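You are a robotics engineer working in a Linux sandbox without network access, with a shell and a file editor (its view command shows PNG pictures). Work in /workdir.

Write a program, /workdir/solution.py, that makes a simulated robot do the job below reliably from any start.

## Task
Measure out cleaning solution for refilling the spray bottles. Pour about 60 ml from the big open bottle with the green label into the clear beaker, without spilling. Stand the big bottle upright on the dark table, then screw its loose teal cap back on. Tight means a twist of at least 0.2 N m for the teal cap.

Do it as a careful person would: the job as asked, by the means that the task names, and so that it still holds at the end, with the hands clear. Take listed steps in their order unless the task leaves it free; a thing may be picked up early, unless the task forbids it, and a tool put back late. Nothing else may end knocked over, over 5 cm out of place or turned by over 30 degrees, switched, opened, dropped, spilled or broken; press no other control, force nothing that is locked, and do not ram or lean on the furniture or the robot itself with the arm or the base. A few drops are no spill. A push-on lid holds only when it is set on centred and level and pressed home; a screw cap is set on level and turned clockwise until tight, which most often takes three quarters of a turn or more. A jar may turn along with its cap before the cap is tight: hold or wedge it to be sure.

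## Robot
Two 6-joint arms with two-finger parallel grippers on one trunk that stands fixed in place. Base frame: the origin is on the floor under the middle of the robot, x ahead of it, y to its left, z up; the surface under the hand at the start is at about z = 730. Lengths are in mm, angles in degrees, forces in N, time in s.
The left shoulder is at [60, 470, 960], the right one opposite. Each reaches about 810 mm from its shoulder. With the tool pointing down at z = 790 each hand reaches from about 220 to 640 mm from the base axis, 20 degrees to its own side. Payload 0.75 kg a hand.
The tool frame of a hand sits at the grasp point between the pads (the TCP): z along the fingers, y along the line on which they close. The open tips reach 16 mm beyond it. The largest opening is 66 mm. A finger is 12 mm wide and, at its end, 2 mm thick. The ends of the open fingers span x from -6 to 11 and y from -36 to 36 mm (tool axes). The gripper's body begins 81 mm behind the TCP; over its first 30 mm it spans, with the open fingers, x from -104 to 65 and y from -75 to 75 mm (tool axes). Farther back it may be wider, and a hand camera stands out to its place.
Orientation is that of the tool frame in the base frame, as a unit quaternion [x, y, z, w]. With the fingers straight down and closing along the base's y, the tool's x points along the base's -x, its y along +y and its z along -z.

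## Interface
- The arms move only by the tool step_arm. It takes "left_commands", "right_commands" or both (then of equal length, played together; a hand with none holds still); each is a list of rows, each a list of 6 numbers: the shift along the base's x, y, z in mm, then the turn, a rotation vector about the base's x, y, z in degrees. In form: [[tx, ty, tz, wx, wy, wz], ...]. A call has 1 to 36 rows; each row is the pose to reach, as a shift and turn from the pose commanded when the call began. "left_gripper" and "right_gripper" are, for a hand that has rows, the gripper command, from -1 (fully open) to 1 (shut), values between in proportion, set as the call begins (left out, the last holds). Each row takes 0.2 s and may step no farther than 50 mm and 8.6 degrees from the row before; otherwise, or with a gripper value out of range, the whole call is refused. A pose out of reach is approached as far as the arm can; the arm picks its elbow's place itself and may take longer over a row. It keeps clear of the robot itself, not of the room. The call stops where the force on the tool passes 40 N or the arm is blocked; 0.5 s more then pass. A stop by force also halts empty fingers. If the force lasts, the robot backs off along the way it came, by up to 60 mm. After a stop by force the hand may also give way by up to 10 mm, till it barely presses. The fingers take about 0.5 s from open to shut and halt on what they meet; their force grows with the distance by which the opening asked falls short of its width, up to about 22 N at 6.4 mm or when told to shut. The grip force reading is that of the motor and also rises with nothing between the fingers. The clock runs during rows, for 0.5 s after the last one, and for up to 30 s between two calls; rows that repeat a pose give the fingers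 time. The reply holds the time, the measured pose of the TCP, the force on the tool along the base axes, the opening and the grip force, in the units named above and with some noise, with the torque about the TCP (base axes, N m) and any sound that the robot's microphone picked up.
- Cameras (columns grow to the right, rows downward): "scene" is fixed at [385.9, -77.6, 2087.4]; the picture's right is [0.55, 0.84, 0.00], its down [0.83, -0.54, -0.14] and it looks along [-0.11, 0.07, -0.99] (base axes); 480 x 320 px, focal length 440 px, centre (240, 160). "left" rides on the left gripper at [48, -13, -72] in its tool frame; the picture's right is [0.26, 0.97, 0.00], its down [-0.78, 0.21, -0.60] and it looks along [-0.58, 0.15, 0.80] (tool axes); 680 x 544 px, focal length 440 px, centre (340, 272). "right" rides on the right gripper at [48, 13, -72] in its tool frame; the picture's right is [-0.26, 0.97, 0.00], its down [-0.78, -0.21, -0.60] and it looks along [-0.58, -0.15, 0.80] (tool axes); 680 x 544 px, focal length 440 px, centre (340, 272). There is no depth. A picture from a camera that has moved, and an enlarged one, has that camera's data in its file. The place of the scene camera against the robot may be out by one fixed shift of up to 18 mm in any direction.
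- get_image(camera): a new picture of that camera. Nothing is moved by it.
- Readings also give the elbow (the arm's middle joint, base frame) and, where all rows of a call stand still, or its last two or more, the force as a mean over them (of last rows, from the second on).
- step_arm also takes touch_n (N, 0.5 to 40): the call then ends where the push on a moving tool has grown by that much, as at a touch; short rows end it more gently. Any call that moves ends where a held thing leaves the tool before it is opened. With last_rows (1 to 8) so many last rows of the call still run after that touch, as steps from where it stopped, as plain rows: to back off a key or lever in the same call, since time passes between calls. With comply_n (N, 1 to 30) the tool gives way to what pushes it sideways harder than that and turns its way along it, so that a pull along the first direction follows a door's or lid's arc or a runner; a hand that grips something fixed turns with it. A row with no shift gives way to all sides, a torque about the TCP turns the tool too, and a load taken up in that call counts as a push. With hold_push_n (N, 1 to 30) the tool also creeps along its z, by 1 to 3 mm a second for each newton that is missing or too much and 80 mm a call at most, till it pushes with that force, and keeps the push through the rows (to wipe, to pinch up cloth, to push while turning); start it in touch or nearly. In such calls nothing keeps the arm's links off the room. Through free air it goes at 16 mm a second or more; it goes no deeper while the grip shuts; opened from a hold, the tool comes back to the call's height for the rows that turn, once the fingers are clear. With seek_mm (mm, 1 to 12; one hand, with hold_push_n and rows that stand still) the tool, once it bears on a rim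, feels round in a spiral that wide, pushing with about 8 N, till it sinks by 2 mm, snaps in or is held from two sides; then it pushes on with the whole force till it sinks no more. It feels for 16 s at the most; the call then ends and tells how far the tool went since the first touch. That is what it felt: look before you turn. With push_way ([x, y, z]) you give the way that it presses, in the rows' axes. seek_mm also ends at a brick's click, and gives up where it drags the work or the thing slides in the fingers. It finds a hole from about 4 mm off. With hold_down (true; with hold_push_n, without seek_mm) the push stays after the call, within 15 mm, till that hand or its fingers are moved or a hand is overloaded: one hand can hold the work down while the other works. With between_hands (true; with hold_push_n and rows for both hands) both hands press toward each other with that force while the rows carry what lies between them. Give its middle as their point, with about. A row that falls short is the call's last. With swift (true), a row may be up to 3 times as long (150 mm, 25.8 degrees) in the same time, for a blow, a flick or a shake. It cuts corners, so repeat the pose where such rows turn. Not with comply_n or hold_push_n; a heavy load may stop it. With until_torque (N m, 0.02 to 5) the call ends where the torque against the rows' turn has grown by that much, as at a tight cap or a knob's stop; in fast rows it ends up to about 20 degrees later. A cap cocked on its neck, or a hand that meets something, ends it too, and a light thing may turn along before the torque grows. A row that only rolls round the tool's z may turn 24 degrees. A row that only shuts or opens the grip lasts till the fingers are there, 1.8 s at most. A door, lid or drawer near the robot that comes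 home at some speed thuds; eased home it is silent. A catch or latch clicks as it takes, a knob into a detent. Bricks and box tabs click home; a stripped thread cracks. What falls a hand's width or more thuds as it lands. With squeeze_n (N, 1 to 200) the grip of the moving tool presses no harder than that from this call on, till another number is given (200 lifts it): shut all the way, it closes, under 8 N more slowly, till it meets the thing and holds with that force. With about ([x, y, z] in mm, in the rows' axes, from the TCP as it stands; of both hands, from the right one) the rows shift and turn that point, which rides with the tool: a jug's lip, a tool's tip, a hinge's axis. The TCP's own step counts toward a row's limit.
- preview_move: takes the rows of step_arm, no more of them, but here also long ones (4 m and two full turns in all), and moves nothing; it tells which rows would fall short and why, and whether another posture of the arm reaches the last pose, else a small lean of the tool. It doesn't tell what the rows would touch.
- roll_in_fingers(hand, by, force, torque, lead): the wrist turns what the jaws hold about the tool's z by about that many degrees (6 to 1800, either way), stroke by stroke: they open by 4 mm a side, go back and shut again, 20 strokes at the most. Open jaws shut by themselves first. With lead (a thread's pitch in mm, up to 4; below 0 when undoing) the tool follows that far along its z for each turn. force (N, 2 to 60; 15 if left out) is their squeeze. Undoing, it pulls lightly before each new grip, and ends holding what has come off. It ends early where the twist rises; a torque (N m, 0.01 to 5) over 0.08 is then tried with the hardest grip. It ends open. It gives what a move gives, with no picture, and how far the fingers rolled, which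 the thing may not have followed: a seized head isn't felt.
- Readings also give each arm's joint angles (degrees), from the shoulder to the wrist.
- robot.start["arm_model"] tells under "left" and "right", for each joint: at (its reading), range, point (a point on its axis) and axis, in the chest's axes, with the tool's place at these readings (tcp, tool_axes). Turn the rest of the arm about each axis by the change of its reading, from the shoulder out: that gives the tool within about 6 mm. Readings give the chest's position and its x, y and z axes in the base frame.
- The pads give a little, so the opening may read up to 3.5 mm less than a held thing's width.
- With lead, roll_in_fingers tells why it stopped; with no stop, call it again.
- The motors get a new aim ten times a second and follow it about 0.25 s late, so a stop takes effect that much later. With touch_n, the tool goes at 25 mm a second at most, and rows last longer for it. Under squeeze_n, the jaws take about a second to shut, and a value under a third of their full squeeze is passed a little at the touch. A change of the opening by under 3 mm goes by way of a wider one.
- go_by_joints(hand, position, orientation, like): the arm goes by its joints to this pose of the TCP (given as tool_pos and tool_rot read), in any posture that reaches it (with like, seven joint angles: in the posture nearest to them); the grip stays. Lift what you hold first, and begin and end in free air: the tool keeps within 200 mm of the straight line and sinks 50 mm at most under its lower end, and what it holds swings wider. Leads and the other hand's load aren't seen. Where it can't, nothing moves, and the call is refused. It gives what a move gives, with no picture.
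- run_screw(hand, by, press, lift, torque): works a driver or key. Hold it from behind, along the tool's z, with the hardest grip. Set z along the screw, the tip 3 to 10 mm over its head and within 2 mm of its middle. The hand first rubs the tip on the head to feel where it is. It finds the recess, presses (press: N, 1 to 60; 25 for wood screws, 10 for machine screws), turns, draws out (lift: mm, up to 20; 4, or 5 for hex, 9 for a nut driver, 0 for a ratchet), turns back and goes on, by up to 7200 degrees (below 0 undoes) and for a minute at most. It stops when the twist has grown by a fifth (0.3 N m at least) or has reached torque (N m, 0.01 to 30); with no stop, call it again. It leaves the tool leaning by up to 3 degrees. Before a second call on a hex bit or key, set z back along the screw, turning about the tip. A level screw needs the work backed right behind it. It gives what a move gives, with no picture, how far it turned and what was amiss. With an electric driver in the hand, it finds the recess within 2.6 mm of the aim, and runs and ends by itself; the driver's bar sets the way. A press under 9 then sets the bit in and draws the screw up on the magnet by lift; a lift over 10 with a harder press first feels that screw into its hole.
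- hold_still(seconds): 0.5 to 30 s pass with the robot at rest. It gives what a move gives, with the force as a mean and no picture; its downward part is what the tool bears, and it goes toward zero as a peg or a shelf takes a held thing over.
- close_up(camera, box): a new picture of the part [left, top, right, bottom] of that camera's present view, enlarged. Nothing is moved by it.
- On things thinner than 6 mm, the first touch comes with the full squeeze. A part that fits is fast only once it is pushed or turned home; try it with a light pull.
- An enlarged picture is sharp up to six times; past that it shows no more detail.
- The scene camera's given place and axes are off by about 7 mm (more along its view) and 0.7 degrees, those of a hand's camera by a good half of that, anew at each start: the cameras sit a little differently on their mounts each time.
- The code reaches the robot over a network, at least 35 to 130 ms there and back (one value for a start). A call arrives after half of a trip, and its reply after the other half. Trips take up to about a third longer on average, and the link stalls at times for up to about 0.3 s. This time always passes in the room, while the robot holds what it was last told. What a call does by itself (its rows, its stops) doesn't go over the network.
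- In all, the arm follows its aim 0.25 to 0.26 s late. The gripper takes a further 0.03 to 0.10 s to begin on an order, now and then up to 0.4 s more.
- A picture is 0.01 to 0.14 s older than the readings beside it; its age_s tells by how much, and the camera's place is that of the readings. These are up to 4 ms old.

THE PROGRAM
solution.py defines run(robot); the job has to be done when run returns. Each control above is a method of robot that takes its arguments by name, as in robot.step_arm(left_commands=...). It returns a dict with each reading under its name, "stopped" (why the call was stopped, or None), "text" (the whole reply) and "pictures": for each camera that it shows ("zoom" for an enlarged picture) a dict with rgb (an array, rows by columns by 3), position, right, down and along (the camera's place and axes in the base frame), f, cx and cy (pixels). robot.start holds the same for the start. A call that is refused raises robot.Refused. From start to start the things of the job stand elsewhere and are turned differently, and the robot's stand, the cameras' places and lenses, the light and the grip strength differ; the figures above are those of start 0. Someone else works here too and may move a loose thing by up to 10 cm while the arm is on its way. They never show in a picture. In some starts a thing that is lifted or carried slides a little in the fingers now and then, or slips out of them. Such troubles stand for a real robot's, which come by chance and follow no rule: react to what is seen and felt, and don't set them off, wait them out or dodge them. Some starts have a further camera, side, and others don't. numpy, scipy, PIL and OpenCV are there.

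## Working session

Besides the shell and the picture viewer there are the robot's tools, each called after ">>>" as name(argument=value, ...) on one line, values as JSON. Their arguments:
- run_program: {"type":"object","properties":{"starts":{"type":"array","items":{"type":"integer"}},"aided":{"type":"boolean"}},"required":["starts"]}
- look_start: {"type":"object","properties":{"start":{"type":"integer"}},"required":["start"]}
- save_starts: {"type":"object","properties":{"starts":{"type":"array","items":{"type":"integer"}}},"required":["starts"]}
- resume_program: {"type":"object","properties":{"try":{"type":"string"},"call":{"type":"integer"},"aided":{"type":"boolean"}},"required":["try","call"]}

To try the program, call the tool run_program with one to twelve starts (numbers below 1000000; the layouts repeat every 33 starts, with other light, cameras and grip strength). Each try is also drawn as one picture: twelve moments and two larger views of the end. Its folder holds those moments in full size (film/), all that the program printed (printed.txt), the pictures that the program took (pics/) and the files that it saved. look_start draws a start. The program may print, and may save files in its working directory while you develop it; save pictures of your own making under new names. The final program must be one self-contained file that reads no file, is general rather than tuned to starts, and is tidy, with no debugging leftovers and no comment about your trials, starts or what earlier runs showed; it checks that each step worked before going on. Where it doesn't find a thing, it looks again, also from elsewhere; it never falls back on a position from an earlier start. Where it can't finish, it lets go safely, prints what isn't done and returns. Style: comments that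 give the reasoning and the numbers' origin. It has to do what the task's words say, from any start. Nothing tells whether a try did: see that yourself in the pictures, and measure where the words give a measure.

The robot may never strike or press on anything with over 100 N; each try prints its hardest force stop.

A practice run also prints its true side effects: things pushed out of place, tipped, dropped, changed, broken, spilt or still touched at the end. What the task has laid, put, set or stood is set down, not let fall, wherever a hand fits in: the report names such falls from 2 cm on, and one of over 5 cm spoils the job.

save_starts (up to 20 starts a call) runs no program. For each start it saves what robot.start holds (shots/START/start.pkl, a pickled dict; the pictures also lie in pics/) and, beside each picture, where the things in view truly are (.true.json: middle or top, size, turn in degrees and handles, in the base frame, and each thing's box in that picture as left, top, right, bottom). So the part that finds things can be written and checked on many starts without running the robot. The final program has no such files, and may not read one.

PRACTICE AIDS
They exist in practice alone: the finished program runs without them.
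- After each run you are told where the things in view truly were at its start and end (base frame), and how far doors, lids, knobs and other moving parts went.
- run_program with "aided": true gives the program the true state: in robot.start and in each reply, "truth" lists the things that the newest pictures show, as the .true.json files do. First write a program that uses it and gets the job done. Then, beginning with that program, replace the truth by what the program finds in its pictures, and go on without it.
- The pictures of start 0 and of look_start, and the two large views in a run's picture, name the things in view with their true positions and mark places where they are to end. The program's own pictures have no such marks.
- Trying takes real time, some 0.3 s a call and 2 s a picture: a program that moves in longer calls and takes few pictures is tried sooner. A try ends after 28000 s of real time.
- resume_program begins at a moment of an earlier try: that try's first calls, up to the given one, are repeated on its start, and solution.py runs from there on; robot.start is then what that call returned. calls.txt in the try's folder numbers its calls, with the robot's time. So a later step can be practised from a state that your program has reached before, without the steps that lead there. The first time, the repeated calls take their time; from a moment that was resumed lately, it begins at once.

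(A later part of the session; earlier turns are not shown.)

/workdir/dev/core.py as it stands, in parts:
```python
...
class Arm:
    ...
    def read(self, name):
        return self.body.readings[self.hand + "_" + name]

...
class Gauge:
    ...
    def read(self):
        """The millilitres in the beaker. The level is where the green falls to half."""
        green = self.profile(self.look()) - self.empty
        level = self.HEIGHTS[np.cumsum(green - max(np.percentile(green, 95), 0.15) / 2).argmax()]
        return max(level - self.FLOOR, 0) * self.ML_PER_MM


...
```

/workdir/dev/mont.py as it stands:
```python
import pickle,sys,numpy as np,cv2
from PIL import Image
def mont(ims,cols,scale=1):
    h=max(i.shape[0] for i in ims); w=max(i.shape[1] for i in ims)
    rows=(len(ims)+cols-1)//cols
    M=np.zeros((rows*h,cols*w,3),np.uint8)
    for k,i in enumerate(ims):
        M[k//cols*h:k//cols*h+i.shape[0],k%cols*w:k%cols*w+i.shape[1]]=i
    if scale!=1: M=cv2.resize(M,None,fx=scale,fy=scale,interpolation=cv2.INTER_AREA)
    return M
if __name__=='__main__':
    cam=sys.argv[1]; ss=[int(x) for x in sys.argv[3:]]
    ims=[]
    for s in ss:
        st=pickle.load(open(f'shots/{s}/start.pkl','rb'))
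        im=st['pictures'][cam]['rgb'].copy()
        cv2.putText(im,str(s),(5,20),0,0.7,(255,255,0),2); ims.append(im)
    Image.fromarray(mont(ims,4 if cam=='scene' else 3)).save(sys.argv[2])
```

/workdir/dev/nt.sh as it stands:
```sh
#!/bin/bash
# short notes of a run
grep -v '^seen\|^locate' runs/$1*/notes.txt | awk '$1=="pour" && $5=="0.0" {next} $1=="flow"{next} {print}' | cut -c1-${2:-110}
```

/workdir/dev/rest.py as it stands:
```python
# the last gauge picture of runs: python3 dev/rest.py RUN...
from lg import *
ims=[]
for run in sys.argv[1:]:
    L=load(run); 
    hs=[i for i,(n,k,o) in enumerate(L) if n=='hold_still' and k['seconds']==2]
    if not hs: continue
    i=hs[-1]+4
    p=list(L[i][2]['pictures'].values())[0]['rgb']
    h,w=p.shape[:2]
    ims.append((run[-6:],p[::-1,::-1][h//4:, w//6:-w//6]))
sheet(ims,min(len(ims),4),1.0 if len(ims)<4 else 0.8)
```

>>> run_program(starts=[142,147,135,138,143,146,157,162])

```text
start 142: the program ran to its end; ended at 501 s after 450 calls; force stops 1, the hardest at 40 N; side effects: none; picture: runs/031_start142/film.png
truly, at the start (base frame, mm): solution bottle middle [301.0, -118.0, 808.0], turned 40.0 degrees; lab beaker middle [339.0, 33.0, 777.0], turned 7.0 degrees; dark table top [650.0, 92.0, 730.0], turned -180.0 degrees; white spray button middle [472.0, -355.0, 839.0], slid to -0.0 (shut 0.0, open 5.0); flip lid of the solution bottle middle [360.0, -200.0, 750.0], turned to -0.0 degrees (shut 0.0, open 150.0); white spray head middle [472.0, -355.0, 807.0], turned 70.0 degrees; teal cap middle [360.0, -200.0, 740.0], turned -180.0 degrees; pink spray button middle [542.0, -381.0, 837.0], slid to -0.0 (shut 0.0, open 5.0); white-topped spray bottle middle [472.0, -355.0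, 777.0], turned 70.0 degrees; pink spray head middle [542.0, -381.0, 805.0], turned -140.0 degrees; dip tube of the white head middle [471.0, -351.0, 756.0], turned to -0.1 degrees (shut -32.0, open 32.0); blue spray button middle [520.0, 450.0, 837.0], slid to -0.0 (shut 0.0, open 5.0)
truly, at the end (base frame, mm): solution bottle middle [260.0, -115.0, 808.0], turned -83.0 degrees; lab beaker middle [339.0, 33.0, 777.0], turned 6.0 degrees; dark table top [650.0, 92.0, 730.0], turned -180.0 degrees; white spray head middle [472.0, -355.0, 807.0], turned 70.0 degrees; blue spray button middle [520.0, 450.0, 837.0], slid to -0.0 (shut 0.0, open 5.0); blue spray head middle [520.0, 450.0, 805.0], turned 0.0 degrees; pink spray button middle [542.0, -381.0, 837.0], slid to -0.0 (shut 0.0, open 5.0); pink spray head middle [542.0, -381.0, 805.0], turned -140.0 degrees; white-topped spray bottle middle [472.0, -355.0, 777.0], turned 70.0 degrees; dip tube of the white head middle [471.0, -351.0, 756.0], turned to -0.1 degrees (shut -32.0, open 32.0); blue-topped spray bottle middle [520.0, 450.0, 776.0], turned 0.0 degrees; purple spray button middle [599.0, -373.0, 837.0], slid to -0.0 (shut 0.0, open 5.0); flip lid of the solution bottle middle [259.0, -115.0, 893.0], turned to -0.0 degrees (shut 0.0, open 150.0); purple spray head middle [599.0, -373.0, 805.0], turned -30.0 degrees; pink-topped spray bottle middle [542.0, -381.0, 776.0], turned -140.0 degrees; teal cap middle [260.0, -115.0, 883.0], turned -85.0 degrees
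truly, parts that move: white spray button slides from 0 (shut) to 5 (open) mm: -0 at the start, -0 to -0 on the way, -0 at the end; flip lid of the solution bottle turns from 0 (shut) to 150 (open) degrees: -0 at the start, -0 to -0 on the way, -0 at the end; pink spray button slides from 0 (shut) to 5 (open) mm: -0 at the start, -0 to -0 on the way, -0 at the end; dip tube of the white head turns from -32 (shut) to 32 (open) degrees: -0.1 at the start, -0.1 to -0.1 on the way, -0.1 at the end; blue spray button slides from 0 (shut) to 5 (open) mm: -0 at the start, -0 to -0 on the way, -0 at the end; green spray button slides from 0 (shut) to 5 (open) mm: -0 at the start, -0 to -0 on the way, -0 at the end; purple spray button slides from 0 (shut) to 5 (open) mm: -0 at the start, -0 to -0 on the way, -0 at the end; dip tube of the green head turns from -32 (shut) to 32 (open) degrees: -0.1 at the start, -0.1 to -0.1 on the way, -0.1 at the end
Done: 60 ml are in the beaker, and the bottle stands capped.
END t 500.4 calls 451

start 147: the program ran to its end; ended at 426 s after 361 calls; force stops 0; side effects: none; picture: runs/031_start147/film.png
truly, at the start (base frame, mm): solution bottle middle [412.0, 37.0, 808.0], turned -17.0 degrees; lab beaker middle [301.0, 321.0, 777.0], turned 95.0 degrees; dark table top [430.0, 489.0, 730.0], turned -135.0 degrees; white spray button middle [521.0, -52.0, 839.0], slid to -0.0 (shut 0.0, open 5.0); white spray head middle [521.0, -52.0, 807.0], turned 115.0 degrees; flip lid of the solution bottle middle [332.0, -21.0, 750.0], turned to -0.0 degrees (shut 0.0, open 150.0); teal cap middle [332.0, -21.0, 740.0], turned -135.0 degrees; pink spray button middle [589.0, -21.0, 837.0], slid to -0.0 (shut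 0.0, open 5.0); white-topped spray bottle middle [521.0, -52.0, 777.0], turned 115.0 degrees; pink spray head middle [589.0, -21.0, 805.0], turned -95.0 degrees; dip tube of the white head middle [518.0, -49.0, 756.0], turned to -0.1 degrees (shut -32.0, open 32.0); purple spray button middle [624.0, 25.0, 837.0], slid to -0.0 (shut 0.0, open 5.0); purple spray head middle [624.0, 25.0, 805.0], turned 15.0 degrees; pink-topped spray bottle middle [589.0, -21.0, 776.0], turned -95.0 degrees; dip tube of the pink head middle [590.0, -17.0, 756.0], turned to -0.1 degrees (shut -32.0, open 32.0); purple-topped spray bottle middle [624.0, 25.0, 776.0], turned 15.0 degrees
truly, at the end (base frame, mm): solution bottle middle [355.0, 146.0, 808.0], turned -67.0 degrees; lab beaker middle [301.0, 321.0, 777.0], turned 95.0 degrees; dark table top [430.0, 489.0, 730.0], turned -135.0 degrees; flip lid of the solution bottle middle [355.0, 146.0, 893.0], turned to -0.0 degrees (shut 0.0, open 150.0); teal cap middle [355.0, 146.0, 883.0], turned 118.0 degrees; folded duster middle [363.0, 696.0, 741.0]
truly, parts that move: white spray button slides from 0 (shut) to 5 (open) mm: -0 at the start, -0 to -0 on the way, -0 at the end; flip lid of the solution bottle turns from 0 (shut) to 150 (open) degrees: -0 at the start, -0 to -0 on the way, -0 at the end; pink spray button slides from 0 (shut) to 5 (open) mm: -0 at the start, -0 to -0 on the way, -0 at the end; dip tube of the white head turns from -32 (shut) to 32 (open) degrees: -0.1 at the start, -0.1 to -0.1 on the way, -0.1 at the end; purple spray button slides from 0 (shut) to 5 (open) mm: -0 at the start, -0 to -0 on the way, -0 at the end; dip tube of the pink head turns from -32 (shut) to 32 (open) degrees: -0.1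 at the start, -0.1 to -0.1 on the way, -0.1 at the end; green spray button slides from 0 (shut) to 5 (open) mm: -0 at the start, -0 to -0 on the way, -0 at the end; dip tube of the purple head turns from -32 (shut) to 32 (open) degrees: -0.1 at the start, -0.1 to -0.1 on the way, -0.1 at the end
Done: 60 ml are in the beaker, and the bottle stands capped.
END t 426.2 calls 362

start 135: the program ran to its end; ended at 562 s after 429 calls; force stops 0; side effects: none; picture: runs/031_start135/film.png
truly, at the start (base frame, mm): solution bottle middle [577.0, 126.0, 808.0], turned 64.0 degrees; lab beaker middle [518.0, 255.0, 777.0], turned 2.0 degrees; dark table top [650.0, 92.0, 730.0], turned -180.0 degrees; white spray button middle [512.0, -174.0, 839.0], slid to -0.0 (shut 0.0, open 5.0); flip lid of the solution bottle middle [400.0, -20.0, 750.0], turned to -0.0 degrees (shut 0.0, open 150.0); teal cap middle [400.0, -20.0, 740.0], turned -180.0 degrees; white spray head middle [512.0, -174.0, 807.0], turned 70.0 degrees; white-topped spray bottle middle [512.0, -174.0, 777.0], turned 70.0 degrees; pink spray button middle [583.0, -201.0, 837.0], slid to -0.0 (shut 0.0, open 5.0); dip tube of the white head middle [511.0, -170.0, 756.0], turned to -0.1 degrees (shut -32.0, open 32.0); pink spray head middle [583.0, -201.0, 805.0], turned -140.0 degrees; blue spray button middle [520.0, 450.0, 837.0], slid to -0.0 (shut 0.0, open 5.0); purple spray button middle [639.0, -192.0, 837.0], slid to -0.0 (shut 0.0, open 5.0); blue spray head middle [520.0, 450.0, 805.0], turned 0.0 degrees; pink-topped spray bottle middle [583.0, -201.0, 776.0], turned -140.0 degrees; purple spray head middle [639.0, -192.0, 805.0], turned -30.0 degrees
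truly, at the end (base frame, mm): solution bottle middle [258.0, -125.0, 808.0], turned -37.0 degrees; lab beaker middle [518.0, 255.0, 777.0], turned 2.0 degrees; dark table top [650.0, 92.0, 730.0], turned -180.0 degrees; blue spray button middle [520.0, 450.0, 837.0], slid to -0.0 (shut 0.0, open 5.0); blue spray head middle [520.0, 450.0, 805.0], turned 0.0 degrees; blue-topped spray bottle middle [520.0, 450.0, 776.0], turned 0.0 degrees; flip lid of the solution bottle middle [259.0, -125.0, 893.0], turned to -0.0 degrees (shut 0.0, open 150.0); teal cap middle [258.0, -125.0, 883.0], turned 63.0 degrees; green spray button middle [630.0, 470.0, 839.0], slid to -0.0 (shut 0.0, open 5.0); green spray head middle [630.0, 470.0, 807.0], turned -120.0 degrees; white spray button middle [512.0, -174.0, 839.0], slid to -0.0 (shut 0.0, open 5.0)
truly, parts that move: white spray button slides from 0 (shut) to 5 (open) mm: -0 at the start, -0 to -0 on the way, -0 at the end; flip lid of the solution bottle turns from 0 (shut) to 150 (open) degrees: -0 at the start, -0 to -0 on the way, -0 at the end; pink spray button slides from 0 (shut) to 5 (open) mm: -0 at the start, -0 to -0 on the way, -0 at the end; dip tube of the white head turns from -32 (shut) to 32 (open) degrees: -0.1 at the start, -0.1 to -0.1 on the way, -0.1 at the end; blue spray button slides from 0 (shut) to 5 (open) mm: -0 at the start, -0 to -0 on the way, -0 at the end; purple spray button slides from 0 (shut) to 5 (open) mm: -0 at the start, -0 to -0 on the way, -0 at the end; green spray button slides from 0 (shut) to 5 (open) mm: -0 at the start, -0 to -0 on the way, -0 at the end; dip tube of the green head turns from -32 (shut) to 32 (open) degrees: -0.1 at the start, -0.1 to -0.1 on the way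, -0.1 at the end
Attempt 1: the bottle can't be brought within reach
Done: 60 ml are in the beaker, and the bottle stands capped.
END t 562.0 calls 430

start 138: the program ran to its end; ended at 608 s after 452 calls; force stops 0; side effects: none; picture: runs/031_start138/film.png
truly, at the start (base frame, mm): solution bottle middle [347.0, -70.0, 808.0], turned -16.0 degrees; lab beaker middle [378.0, 91.0, 777.0], turned -175.0 degrees; dark table top [650.0, 92.0, 730.0], turned -180.0 degrees; white spray button middle [336.0, -355.0, 839.0], slid to -0.0 (shut 0.0, open 5.0); white spray head middle [336.0, -355.0, 807.0], turned 70.0 degrees; pink spray button middle [406.0, -381.0, 837.0], slid to -0.0 (shut 0.0, open 5.0); pink spray head middle [406.0, -381.0, 805.0], turned -140.0 degrees; white-topped spray bottle middle [336.0, -355.0, 777.0], turned 70.0 degrees; dip tube of the white head middle [335.0, -351.0, 756.0], turned to -0.1 degrees (shut -32.0, open 32.0); pink-topped spray bottle middle [406.0, -381.0, 776.0], turned -140.0 degrees; dip tube of the pink head middle [409.0, -379.0, 756.0], turned to -0.1 degrees (shut -32.0, open 32.0); purple-topped spray bottle middle [463.0, -373.0, 776.0], turned -30.0 degrees
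truly, at the end (base frame, mm): solution bottle middle [262.0, -1.0, 808.0], turned 163.0 degrees; lab beaker middle [378.0, 91.0, 777.0], turned -175.0 degrees; white spray button middle [336.0, -355.0, 839.0], slid to -0.0 (shut 0.0, open 5.0); pink spray button middle [406.0, -381.0, 837.0], slid to -0.0 (shut 0.0, open 5.0); white spray head middle [336.0, -355.0, 807.0], turned 70.0 degrees; pink spray head middle [406.0, -381.0, 805.0], turned -140.0 degrees; purple spray button middle [463.0, -373.0, 837.0], slid to -0.0 (shut 0.0, open 5.0); purple spray head middle [463.0, -373.0, 805.0], turned -30.0 degrees; blue spray button middle [520.0, 450.0, 837.0], slid to -0.0 (shut 0.0, open 5.0); white-topped spray bottle middle [336.0, -355.0, 777.0], turned 70.0 degrees; blue spray head middle [520.0, 450.0, 805.0], turned 0.0 degrees; pink-topped spray bottle middle [406.0, -381.0, 776.0], turned -140.0 degrees; dip tube of the white head middle [335.0, -351.0, 756.0], turned to -0.1 degrees (shut -32.0, open 32.0); purple-topped spray bottle middle [463.0, -373.0, 776.0], turned -30.0 degrees; dip tube of the purple head middle [459.0, -374.0, 756.0], turned to -0.1 degrees (shut -32.0, open 32.0); blue-topped spray bottle middle [520.0, 450.0, 776.0], turned 0.0 degrees
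truly, parts that move: white spray button slides from 0 (shut) to 5 (open) mm: -0 at the start, -0 to -0 on the way, -0 at the end; pink spray button slides from 0 (shut) to 5 (open) mm: -0 at the start, -0 to -0 on the way, -0 at the end; dip tube of the white head turns from -32 (shut) to 32 (open) degrees: -0.1 at the start, -0.1 to -0.1 on the way, -0.1 at the end; dip tube of the pink head turns from -32 (shut) to 32 (open) degrees: -0.1 at the start, -0.1 to -0.1 on the way, -0.1 at the end; green spray button slides from 0 (shut) to 5 (open) mm: -0 at the start, -0 to -0 on the way, -0 at the end; dip tube of the green head turns from -32 (shut) to 32 (open) degrees: -0.1 at the start, -0.1 to -0.1 on the way, -0.1 at the end; blue spray button slides from 0 (shut) to 5 (open) mm: -0 at the start, -0 to -0 on the way, -0 at the end; dip tube of the purple head turns from -32 (shut) to 32 (open) degrees: -0.1 at the start, -0.1 to -0.1 on the way, -0.1 at the end
Done: 60 ml are in the beaker, and the bottle stands capped.
END t 607.8 calls 453

start 143: the program ran to its end; ended at 406 s after 350 calls; force stops 0; side effects: none; picture: runs/031_start143/film.png
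truly, at the start (base frame, mm): solution bottle middle [592.0, -135.0, 808.0], turned 70.0 degrees; lab beaker middle [546.0, 159.0, 777.0], turned 143.0 degrees; dark table top [700.0, 92.0, 730.0], turned -180.0 degrees; flip lid of the solution bottle middle [450.0, -259.0, 750.0], turned to -0.0 degrees (shut 0.0, open 150.0); teal cap middle [450.0, -259.0, 740.0], turned -180.0 degrees; white spray head middle [562.0, -414.0, 807.0], turned 70.0 degrees; white-topped spray bottle middle [562.0, -414.0, 777.0], turned 70.0 degrees
truly, at the end (base frame, mm): solution bottle middle [333.0, -70.0, 808.0], turned 129.0 degrees; lab beaker middle [546.0, 159.0, 777.0], turned 143.0 degrees; dark table top [700.0, 92.0, 730.0], turned -180.0 degrees; white spray button middle [562.0, -414.0, 839.0], slid to -0.0 (shut 0.0, open 5.0); blue spray head middle [570.0, 450.0, 805.0], turned 0.0 degrees; white spray head middle [562.0, -414.0, 807.0], turned 70.0 degrees; blue-topped spray bottle middle [570.0, 450.0, 776.0], turned 0.0 degrees; pink spray button middle [633.0, -440.0, 837.0], slid to -0.0 (shut 0.0, open 5.0); white-topped spray bottle middle [562.0, -414.0, 777.0], turned 70.0 degrees; pink spray head middle [633.0, -440.0, 805.0], turned -140.0 degrees; dip tube of the white head middle [561.0, -410.0, 756.0], turned to -0.1 degrees (shut -32.0, open 32.0)
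truly, parts that move: flip lid of the solution bottle turns from 0 (shut) to 150 (open) degrees: -0 at the start, -0 to -0 on the way, -0 at the end; white spray button slides from 0 (shut) to 5 (open) mm: -0 at the start, -0 to -0 on the way, -0 at the end; pink spray button slides from 0 (shut) to 5 (open) mm: -0 at the start, -0 to -0 on the way, -0 at the end; dip tube of the white head turns from -32 (shut) to 32 (open) degrees: -0.1 at the start, -0.1 to -0.1 on the way, -0.1 at the end; blue spray button slides from 0 (shut) to 5 (open) mm: -0 at the start, -0 to -0 on the way, -0 at the end; green spray button slides from 0 (shut) to 5 (open) mm: -0 at the start, -0 to -0 on the way, -0 at the end; dip tube of the green head turns from -32 (shut) to 32 (open) degrees: -0.1 at the start, -0.1 to -0.1 on the way, -0.1 at the end; purple spray button slides from 0 (shut) to 5 (open) mm: -0 at the start, -0 to -0 on the way, -0 at the end
Done: 60 ml are in the beaker, and the bottle stands capped.
END t 405.9 calls 351

start 146: the program ran to its end; ended at 579 s after 477 calls; force stops 0; side effects: none; picture: runs/031_start146/film.png
truly, at the start (base frame, mm): solution bottle middle [450.0, 129.0, 808.0], turned -92.0 degrees; lab beaker middle [339.0, 216.0, 777.0], turned 116.0 degrees; dark table top [650.0, 42.0, 730.0], turned 180.0 degrees; blue spray button middle [520.0, 400.0, 837.0], slid to -0.0 (shut 0.0, open 5.0); blue spray head middle [520.0, 400.0, 805.0], turned 0.0 degrees; flip lid of the solution bottle middle [400.0, -52.0, 750.0], turned to -0.0 degrees (shut 0.0, open 150.0); teal cap middle [400.0, -52.0, 740.0], turned 180.0 degrees; blue-topped spray bottle middle [520.0, 400.0, 776.0], turned 0.0 degrees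; white spray button middle [512.0, -207.0, 839.0], slid to -0.0 (shut 0.0, open 5.0); green spray button middle [630.0, 420.0, 839.0], slid to -0.0 (shut 0.0, open 5.0); white spray head middle [512.0, -207.0, 807.0], turned 70.0 degrees; green spray head middle [630.0, 420.0, 807.0], turned -120.0 degrees; white-topped spray bottle middle [512.0, -207.0, 777.0], turned 70.0 degrees; dip tube of the white head middle [511.0, -203.0, 756.0], turned to -0.1 degrees (shut -32.0, open 32.0); green-topped spray bottle middle [630.0, 420.0, 777.0], turned -120.0 degrees; pink spray button middle [583.0, -234.0, 837.0], slid to -0.0 (shut 0.0, open 5.0)
truly, at the end (base frame, mm): solution bottle middle [277.0, -73.0, 808.0], turned -101.0 degrees; lab beaker middle [339.0, 216.0, 777.0], turned 116.0 degrees; blue spray button middle [520.0, 400.0, 837.0], slid to -0.0 (shut 0.0, open 5.0); blue spray head middle [520.0, 400.0, 805.0], turned 0.0 degrees; blue-topped spray bottle middle [520.0, 400.0, 776.0], turned 0.0 degrees; sponge middle [540.0, 570.0, 746.0]; flip lid of the solution bottle middle [277.0, -73.0, 893.0], turned to -0.0 degrees (shut 0.0, open 150.0)
truly, parts that move: blue spray button slides from 0 (shut) to 5 (open) mm: -0 at the start, -0 to -0 on the way, -0 at the end; flip lid of the solution bottle turns from 0 (shut) to 150 (open) degrees: -0 at the start, -0 to -0 on the way, -0 at the end; white spray button slides from 0 (shut) to 5 (open) mm: -0 at the start, -0 to -0 on the way, -0 at the end; green spray button slides from 0 (shut) to 5 (open) mm: -0 at the start, -0 to -0 on the way, -0 at the end; dip tube of the white head turns from -32 (shut) to 32 (open) degrees: -0.1 at the start, -0.1 to -0.1 on the way, -0.1 at the end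; pink spray button slides from 0 (shut) to 5 (open) mm: -0 at the start, -0 to -0 on the way, -0 at the end; dip tube of the green head turns from -32 (shut) to 32 (open) degrees: -0.1 at the start, -0.1 to -0.1 on the way, -0.1 at the end; purple spray button slides from 0 (shut) to 5 (open) mm: -0 at the start, -0 to -0 on the way, -0 at the end
Attempt 1: the left arm doesn't get up to [ 279. -153.  953.]
Done: 61 ml are in the beaker, and the bottle stands capped.
END t 578.8 calls 478

start 157: the program ran to its end; ended at 639 s after 547 calls; force stops 0; side effects: none; picture: runs/031_start157/film.png
truly, at the start (base frame, mm): solution bottle middle [509.0, 19.0, 808.0], turned -78.0 degrees; lab beaker middle [634.0, 112.0, 777.0], turned 113.0 degrees; dark table top [650.0, 92.0, 730.0], turned -180.0 degrees; flip lid of the solution bottle middle [515.0, -200.0, 750.0], turned to -0.0 degrees (shut 0.0, open 150.0); teal cap middle [515.0, -200.0, 740.0], turned -180.0 degrees; white spray button middle [627.0, -355.0, 839.0], slid to -0.0 (shut 0.0, open 5.0); white spray head middle [627.0, -355.0, 807.0], turned 70.0 degrees; white-topped spray bottle middle [627.0, -355.0, 777.0], turned 70.0 degrees; dip tube of the white head middle [626.0, -351.0, 756.0], turned to -0.1 degrees (shut -32.0, open 32.0); pink spray button middle [697.0, -381.0, 837.0], slid to -0.0 (shut 0.0, open 5.0); pink spray head middle [697.0, -381.0, 805.0], turned -140.0 degrees; blue spray button middle [520.0, 450.0, 837.0], slid to -0.0 (shut 0.0, open 5.0)
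truly, at the end (base frame, mm): solution bottle middle [328.0, -73.0, 808.0], turned -94.0 degrees; lab beaker middle [634.0, 112.0, 777.0], turned 113.0 degrees; dark table top [650.0, 92.0, 730.0], turned -180.0 degrees; blue spray button middle [520.0, 450.0, 837.0], slid to -0.0 (shut 0.0, open 5.0); blue spray head middle [520.0, 450.0, 805.0], turned 0.0 degrees; blue-topped spray bottle middle [520.0, 450.0, 776.0], turned 0.0 degrees; green spray button middle [630.0, 470.0, 839.0], slid to -0.0 (shut 0.0, open 5.0); green spray head middle [630.0, 470.0, 807.0], turned -120.0 degrees; white spray button middle [627.0, -355.0, 839.0], slid to -0.0 (shut 0.0, open 5.0)
truly, parts that move: flip lid of the solution bottle turns from 0 (shut) to 150 (open) degrees: -0 at the start, -0 to -0 on the way, -0 at the end; white spray button slides from 0 (shut) to 5 (open) mm: -0 at the start, -0 to -0 on the way, -0 at the end; dip tube of the white head turns from -32 (shut) to 32 (open) degrees: -0.1 at the start, -0.1 to -0.1 on the way, -0.1 at the end; pink spray button slides from 0 (shut) to 5 (open) mm: -0 at the start, -0 to -0 on the way, -0 at the end; blue spray button slides from 0 (shut) to 5 (open) mm: -0 at the start, -0 to -0 on the way, -0 at the end; green spray button slides from 0 (shut) to 5 (open) mm: -0 at the start, -0 to -0 on the way, -0 at the end; dip tube of the green head turns from -32 (shut) to 32 (open) degrees: -0.1 at the start, -0.1 to -0.1 on the way, -0.1 at the end; dip tube of the pink head turns from -32 (shut) to 32 (open) degrees: -0.1 at the start, -0.1 to -0.1 on the way, -0.1 at the end
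Done: 57 ml are in the beaker, and the bottle stands capped.
END t 638.2 calls 548

start 162: the program ran to its end; ended at 402 s after 356 calls; force stops 0; side effects: none; picture: runs/031_start162/film.png
truly, at the start (base frame, mm): solution bottle middle [506.0, 74.0, 808.0], turned -153.0 degrees; lab beaker middle [601.0, 308.0, 777.0], turned 127.0 degrees; dark table top [700.0, 92.0, 730.0], turned -180.0 degrees; blue spray button middle [570.0, 450.0, 837.0], slid to -0.0 (shut 0.0, open 5.0); flip lid of the solution bottle middle [450.0, -83.0, 750.0], turned to -0.0 degrees (shut 0.0, open 150.0); blue spray head middle [570.0, 450.0, 805.0], turned 0.0 degrees; teal cap middle [450.0, -83.0, 740.0], turned -180.0 degrees; white spray button middle [562.0, -238.0, 839.0], slid to -0.0 (shut 0.0, open 5.0); white spray head middle [562.0, -238.0, 807.0], turned 70.0 degrees; blue-topped spray bottle middle [570.0, 450.0, 776.0], turned 0.0 degrees; white-topped spray bottle middle [562.0, -238.0, 777.0], turned 70.0 degrees; green spray button middle [680.0, 470.0, 839.0], slid to -0.0 (shut 0.0, open 5.0); dip tube of the white head middle [561.0, -234.0, 756.0], turned to -0.1 degrees (shut -32.0, open 32.0); green spray head middle [680.0, 470.0, 807.0], turned -120.0 degrees; pink spray button middle [633.0, -265.0, 837.0], slid to -0.0 (shut 0.0, open 5.0); pink spray head middle [633.0, -265.0, 805.0], turned -140.0 degrees
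truly, at the end (base frame, mm): solution bottle middle [312.0, -50.0, 808.0], turned 144.0 degrees; lab beaker middle [601.0, 308.0, 777.0], turned 127.0 degrees; dark table top [700.0, 92.0, 730.0], turned -180.0 degrees; blue spray button middle [570.0, 450.0, 837.0], slid to -0.0 (shut 0.0, open 5.0); blue spray head middle [570.0, 450.0, 805.0], turned 0.0 degrees; blue-topped spray bottle middle [570.0, 450.0, 776.0], turned 0.0 degrees; white spray head middle [562.0, -238.0, 807.0], turned 70.0 degrees
truly, parts that move: blue spray button slides from 0 (shut) to 5 (open) mm: -0 at the start, -0 to -0 on the way, -0 at the end; flip lid of the solution bottle turns from 0 (shut) to 150 (open) degrees: -0 at the start, -0 to -0 on the way, -0 at the end; white spray button slides from 0 (shut) to 5 (open) mm: -0 at the start, -0 to -0 on the way, -0 at the end; green spray button slides from 0 (shut) to 5 (open) mm: -0 at the start, -0 to -0 on the way, -0 at the end; dip tube of the white head turns from -32 (shut) to 32 (open) degrees: -0.1 at the start, -0.1 to -0.1 on the way, -0.1 at the end; pink spray button slides from 0 (shut) to 5 (open) mm: -0 at the start, -0 to -0 on the way, -0 at the end; purple spray button slides from 0 (shut) to 5 (open) mm: -0 at the start, -0 to -0 on the way, -0 at the end; dip tube of the green head turns from -32 (shut) to 32 (open) degrees: -0.1 at the start, -0.1 to -0.1 on the way, -0.1 at the end
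Done: 62 ml are in the beaker, and the bottle stands capped.
END t 402.1 calls 357
```

```bash
cd /workdir && cat > dev/sm.py <<'EOF'
# compact summary of runs: python3 dev/sm.py RUNPREFIX
import sys,glob,re
for d in sorted(glob.glob(f'/workdir/runs/{sys.argv[1]}*')):
    try: N=open(d+'/notes.txt').read().splitlines()
    except Exception: continue
    out=[]; turns=[]; seat=0; lows={}
    def nums(l): return [float(x) for x in re.findall(r'-?\d+\.?\d*',l)]
    for l in N:
        w=l.split(); k=w[0]
        if k=='pour' and w[1] in('left','right'): out.append('POUR '+w[1][0]+w[2]+' r'+w[3]+' '+''.join(w[5:-1]))
        elif k=='move': out.append(' '.join(w[:4])+str([int(x) for x in nums(l)[-3:-1]]))
        elif k=='rest': out.append('ml '+w[1])
        elif k=='cap': out.append('CAP '+' '.join(w[1:]))
        elif k=='turn': turns.append(nums(l))
        elif k=='pressed': seat+=1
        elif k in('STOP','FAILURE','jump'): out.append(l[:150])
        elif k=='slid': out.append(l)
        elif k=='mouth': out.append('mouth '+str([round(x) for x in nums(l)[1:4]])+w[-1])
        elif k=='put' and max(map(abs,nums(l)))>4: out.append(l)
        elif k=='held': h=nums(l)[1:]
        elif k=='locate':
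            n=nums(l); lows[w[1]]=min(lows.get(w[1],1),n[-1])
            if max(map(abs,n[1:4]))>7: out.append(l)
    if turns: out.append(f'seat x{seat} held{h} turned {turns[-1][0]} tw {[t[1] for t in turns[-5:]]} firm {turns[-1][-1]}')
    print(d.split('start')[-1],'|',' | '.join(out),'| low',lows)
EOF
python3 dev/sm.py 031; python3 dev/rest.py $(cd runs; ls -d 031*)
```

```text
135 | FAILURE 71 the bottle can't be brought within reach | POUR l1 r15.79 [255.-120. | mouth [-2, 7, -13]0.26 | mouth [5, -7, 1]0.28 | mouth [-6, 7, -2]0.25 | ml 60.19 | put [ 0.28 -0.77  9.1 ] | move cap right [[325, -270] | CAP right -105.0 held | slid 4.12 | seat x1 held[0.44, -0.22, 3.22, 0.79] turned 460.0 tw [0.28, 0.37, 0.36, 0.36, 0.54] firm 2.0 | low {'bottle': 0.37, 'cap': 0.67, 'beaker': 0.67}
138 | POUR r-1 r10.47 [305.20. | mouth [1, 1, -3]0.37 | mouth [-1, -1, -1]0.38 | ml 60.19 | move bottle SideGrasp right[305, 20] | put [ 3.03 -0.   12.01] | move bottle SideGrasp right[255, -5] | put [1.71 1.42 6.95] | locate bottle 291 [ 8.27 -1.98  0.  ] 0.84 | move cap right [-0.59[300, -195] | CAP right -105.0 FREE | slid 6.45 | slid -2.78 | seat x1 held[0.33, -0.22, 4.56, 0.75] turned 705.0 tw [0.31, 0.38, 0.3, 0.37, 0.32] firm 14.0 | low {'bottle': 0.32, 'cap': 0.47, 'beaker': 0.66}
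142 | POUR r-1 r12.42 [255.-120. | locate bottle 81 [-2.78 -7.67 -0.78] 0.48 | mouth [-2, 0, -1]0.42 | ml 60.19 | CAP right -90.0 FREE | slid 0.77 | slid 0.47 | STOP right 343 [ 61.23  14.42   0.   105.61  -0.7   56.1  129.51] stopped in row 2 (right hand): the force on the tool passed its limit at 40 N (the r | slid 2.57 | slid 1.25 | seat x1 held[-1.0, -0.22, -0.78, 0.77] turned 975.0 tw [0.06, 0.05, 0.26, 0.3, 0.39] firm 26.0 | low {'bottle': 0.43, 'cap': 0.63, 'beaker': 0.74}
143 | move bottle SideGrasp right[330, -95] | POUR l1 r24.66 [330.-70. | mouth [6, -1, -9]0.46 | mouth [0, 0, 0]0.46 | ml 60.19 | put [ 0.37 -0.47  6.21] | CAP right -255.0 held | slid 1.48 | seat x1 held[0.0, -0.11, 0.89, 0.82] turned 450.0 tw [0.18, 0.24, 0.27, 0.39, 0.44] firm 2.0 | low {'bottle': 0.43, 'cap': 0.54, 'beaker': 0.63}
146 | move bottle Pinch left[255, -45] | POUR l1 r10.34 [280.-145. | mouth [1, 1, -3]0.45 | ml 60.87 | FAILURE 237 the left arm doesn't get up to [ 279. -153.  953.] | move cap right [[350, -270] | CAP right 45.0 held | locate bottle 374 [ 0.28  8.06 -0.09] 0.62 | slid -0.49 | seat x2 held[-0.56, -0.56, -0.33, 0.77] turned 450.0 tw [0.07, 0.12, 0.26, 0.4, 0.51] firm 2.0 | low {'bottle': 0.49, 'cap': 0.66, 'beaker': 0.72}
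147 | POUR l1 r12.72 [355.145. | mouth [2, 0, 0]0.39 | mouth [0, 0, 0]0.41 | ml 59.51 | move cap left [[425, 320] | CAP left -90.0 held | slid 1.26 | seat x1 held[-0.44, 0.0, 0.33, 0.79] turned 450.0 tw [0.11, 0.07, 0.36, 0.38, 0.41] firm 2.0 | low {'bottle': 0.43, 'cap': 0.58, 'beaker': 0.56}
157 | move bottle Pinch left[330, -70] | POUR l1 r13.92 [330.-70. | mouth [-2, -2, -2]0.41 | ml 54.75 | ml 55.43 | ml 56.79 | move cap right [[350, -270] | CAP right 90.0 held | slid 1.71 | seat x13 held[-0.78, -0.44, 1.0, 0.77] turned 460.0 tw [0.35, 0.33, 0.37, 0.35, 0.47] firm 2.0 | low {'bottle': 0.53, 'cap': 0.64, 'beaker': 0.63}
162 | POUR l-1 r24.66 [305.-45. | locate bottle 77 [ 8.06 -5.19  1.48] 0.54 | mouth [0, 2, -1]0.37 | ml 61.55 | put [ 0.31 -0.96  7.8 ] | move cap right [[350, -270] | CAP right -120.0 held | slid -0.36 | seat x2 held[-0.89, -0.56, -0.22, 0.77] turned 455.0 tw [0.25, 0.31, 0.38, 0.4, 0.47] firm 2.0 | low {'bottle': 0.38, 'cap': 0.49, 'beaker': 0.59}
```

View /tmp/a.png

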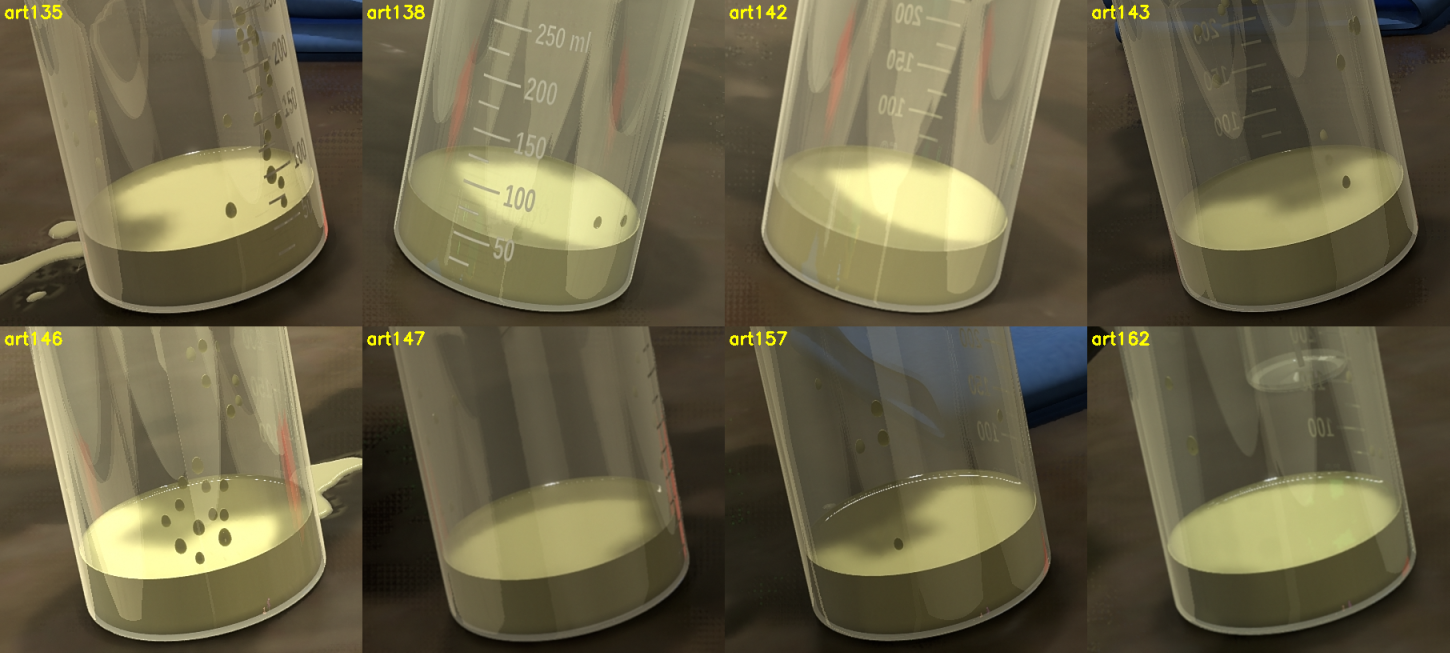

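```bash
cd /workdir && python3 dev/lg.py 031_start135 | cut -c1-900; dev/nt.sh 031_start135 | sed -n 1,32p; python3 dev/lg.py 031_start146 | cut -c300-900; dev/nt.sh 031_start146 | sed -n 1,30p; grep -n "^pour" runs/031_start146/notes.txt | head -20
```

```text
3sz 4sz 5sz 6sz 7sz 8sz 9sz 10sz 11sz 14l 17l 20l 23l 26l 29l 32l 35l 38l 42r 45r 48r 51r 54r 57r 60r 63r 66r 68sz 69sz 70sz 71sz 76sz 77sz 78sz 79sz 80sz 81sz 82sz 83sz 84sz 87l 90l 93l 96l 99l 102l 105l 108l 111l 115r 118r 121r 124r 127r 130r 133r 136r 139r 141sz 142sz 143sz 144sz 146sz 147sz 148sz 150l 151sz 152sz 154l 155sz 156sz 158l 162sz 163sz 167sz 168sz 170sz 171sz 175sz 176sz 179rz 180rz 181rz 183rz 184sz 187rz 188sz 191rz 192sz 195rz 197rz 199rz 201rz 203rz 205rz 207rz 209rz 211rz 213rz 215rz 217rz 219rz 221rz 222rz 223rz 225rz 226rz 227rz 229rz 230rz 231rz 233rz 234rz 235rz 237rz 238rz 239rz 241rz 242rz 243rz 245rz 246rz 247rz 249rz 250rz 251rz 253rz 254rz 255rz 258rz 259rz 260rz 261rz 266sz 267sz 269sz 270sz 273sz 274sz 286sz 288sz 289sz 290sz 292r 294r 296r 301sz 302sz 304sz 305sz 308sz 309sz 324sz 325sz 327sz 328sz 329sz 331l 332sz 333sz 335l 336sz 337sz 339l 345sz 346sz 3
places [577.96 126.24 730.  ] [400.93 -19.02 730.  ] [521.87 255.5  730.  ] tab -77.11
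FAILURE 71 the bottle can't be brought within reach
places [577.98 126.26 730.  ] [400.93 -19.02 730.  ] [521.87 255.5  730.  ] tab -76.43
pour left 1 15.79 spot [ 255. -120.  730.]
over [ 1.21  0.38 -0.32]
down [ 0.31  2.24 -1.07]
close bottle 58.1
mouth 184 [ -1.64   7.34 -13.16] 0.26
aim [ 8.62 11.67 -9.14]
mouth 188 [ 5.42 -7.34  1.34] 0.28
aim [ 3.48 -4.86  5.67]
mouth 192 [-5.61  7.18 -1.79] 0.25
aim [ -2.27   4.17 -10.95]
pour 223 273.6 83.57 15.76 0.0
pour 227 274.9 83.7 23.92 0.0
pour 231 276.2 83.72 30.04 0.6
pour 235 277.5 84.61 33.21 0.0
pour 239 278.8 84.55 38.88 0.6
pour 243 280.1 85.25 42.96 0.0
pour 247 281.5 85.25 47.27 0.6
pour 251 282.8 86.14 49.53 0.0
rest 60.19
put [ 0.28 -0.77  9.1 ]
move cap right [ 0.    0.41 -0.91] [ 325. -270.  730.]
down [ 0.43 -0.65  0.39]
close cap 24.7
put [2.48 1.64 0.43]
cap right -105.0 held
over [-2.69  0.84 -0.65]
down [ 1.75 -0.49 -1.23]
close bottle 57.5
down [-0.48  0.5   0.78]
 140rz 142rz 143sz 146rz 148rz 150rz 152rz 154rz 156rz 158rz 160rz 162rz 164rz 166rz 168rz 170rz 172rz 173rz 174rz 176rz 177rz 178rz 180rz 181rz 182rz 184rz 185rz 186rz 188rz 189rz 190rz 192rz 193rz 194rz 196rz 197rz 198rz 200rz 201rz 202rz 204rz 205rz 206rz 208rz 209rz 210rz 212rz 213rz 214rz 216rz 217rz 218rz 221rz 222rz 223rz 224rz 229sz 230sz 232sz 233sz 239sz 240sz 242sz 243sz 259sz 262sz 263sz 264sz 265sz 266sz 267sz 268sz 269sz 270sz 273l 276l 279l 282l 285l 288l 291l 294l 297l 301r 304r 307r 310r 313r 316r 319r 322r 325r 327sz 328sz 329sz 330sz 332sz 333sz 334sz 336r 338r 340r 343sz 344
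places [452.31 130.94 730.  ] [402.98 -50.69 730.  ] [340.74 219.13 730.  ] tab -82.24
move bottle Pinch left [255. -45. 730.]
down [ 0.19 -0.86  0.69]
close bottle 20.4
put [ 0.52 -2.25  1.19]
pour left 1 10.34 spot [ 280. -145.  730.]
over [-0.65 -0.25 -0.11]
down [-0.32 -0.05 -0.64]
close bottle 58.4
mouth 143 [ 1.34  0.54 -3.31] 0.45
aim [ 0.35 -2.81 -2.85]
pour 174 212.6 84.35 18.48 0.0
pour 178 213.6 84.47 28.22 0.0
pour 182 214.6 84.47 34.8 0.0
pour 186 215.7 84.47 37.07 0.6
pour 190 216.8 84.96 42.51 0.0
pour 194 217.8 84.97 45.68 0.0
pour 198 218.8 84.98 50.21 0.0
pour 202 219.9 84.97 52.03 0.0
pour 206 220.9 84.97 53.39 0.6
pour 210 221.9 85.45 54.07 0.0
pour 214 223.0 85.47 56.11 0.6
rest 60.87
FAILURE 237 the left arm doesn't get up to [ 279. -153.  953.]
put [-0.3  -0.87  2.23]
places [278.31 -71.7  730.  ] [402.98 -50.69 730.  ] [340.56 219.5  730.  ] tab -82.66
move cap right [ 0.    0.21 -0.98] [ 350. -270.  730.]
down [-0.97  0.1  -0.48]
close cap 24.7
put [ 2.12  0.99 -1.  ]
27:pour left 1 10.34 spot [ 280. -145.  730.]
66:pour 148 202.2 69.62 0.0 1.2
67:pour 150 203.1 71.12 0.0 1.2
68:pour 152 204.0 72.02 0.0 1.2
69:pour 154 204.8 73.32 0.0 1.2
70:pour 156 205.7 74.69 0.0 1.2
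71:pour 158 206.6 75.7 0.0 1.2
72:pour 160 207.4 77.03 0.0 1.2
73:pour 162 208.3 78.45 0.0 1.2
74:pour 164 209.1 79.44 0.0 1.2
75:pour 166 210.0 80.79 0.0 1.2
76:pour 168 210.8 81.86 0.0 1.2
77:pour 170 211.7 83.16 0.0 1.2
79:pour 174 212.6 84.35 18.48 0.0
81:pour 178 213.6 84.47 28.22 0.0
83:pour 182 214.6 84.47 34.8 0.0
85:pour 186 215.7 84.47 37.07 0.6
87:pour 190 216.8 84.96 42.51 0.0
89:pour 194 217.8 84.97 45.68 0.0
91:pour 198 218.8 84.98 50.21 0.0
```

```bash
cd /workdir && python3 dev/lg.py 031_start135 4 0.55 183 184 191 192 211 215 219 225 237 249 261 267 && cp /tmp/a.png /tmp/b.png && python3 dev/lg.py 031_start146 4 0.55 142 143 166 168 170 172 176 184 200 218 224 230
```

```text
(no output)
```

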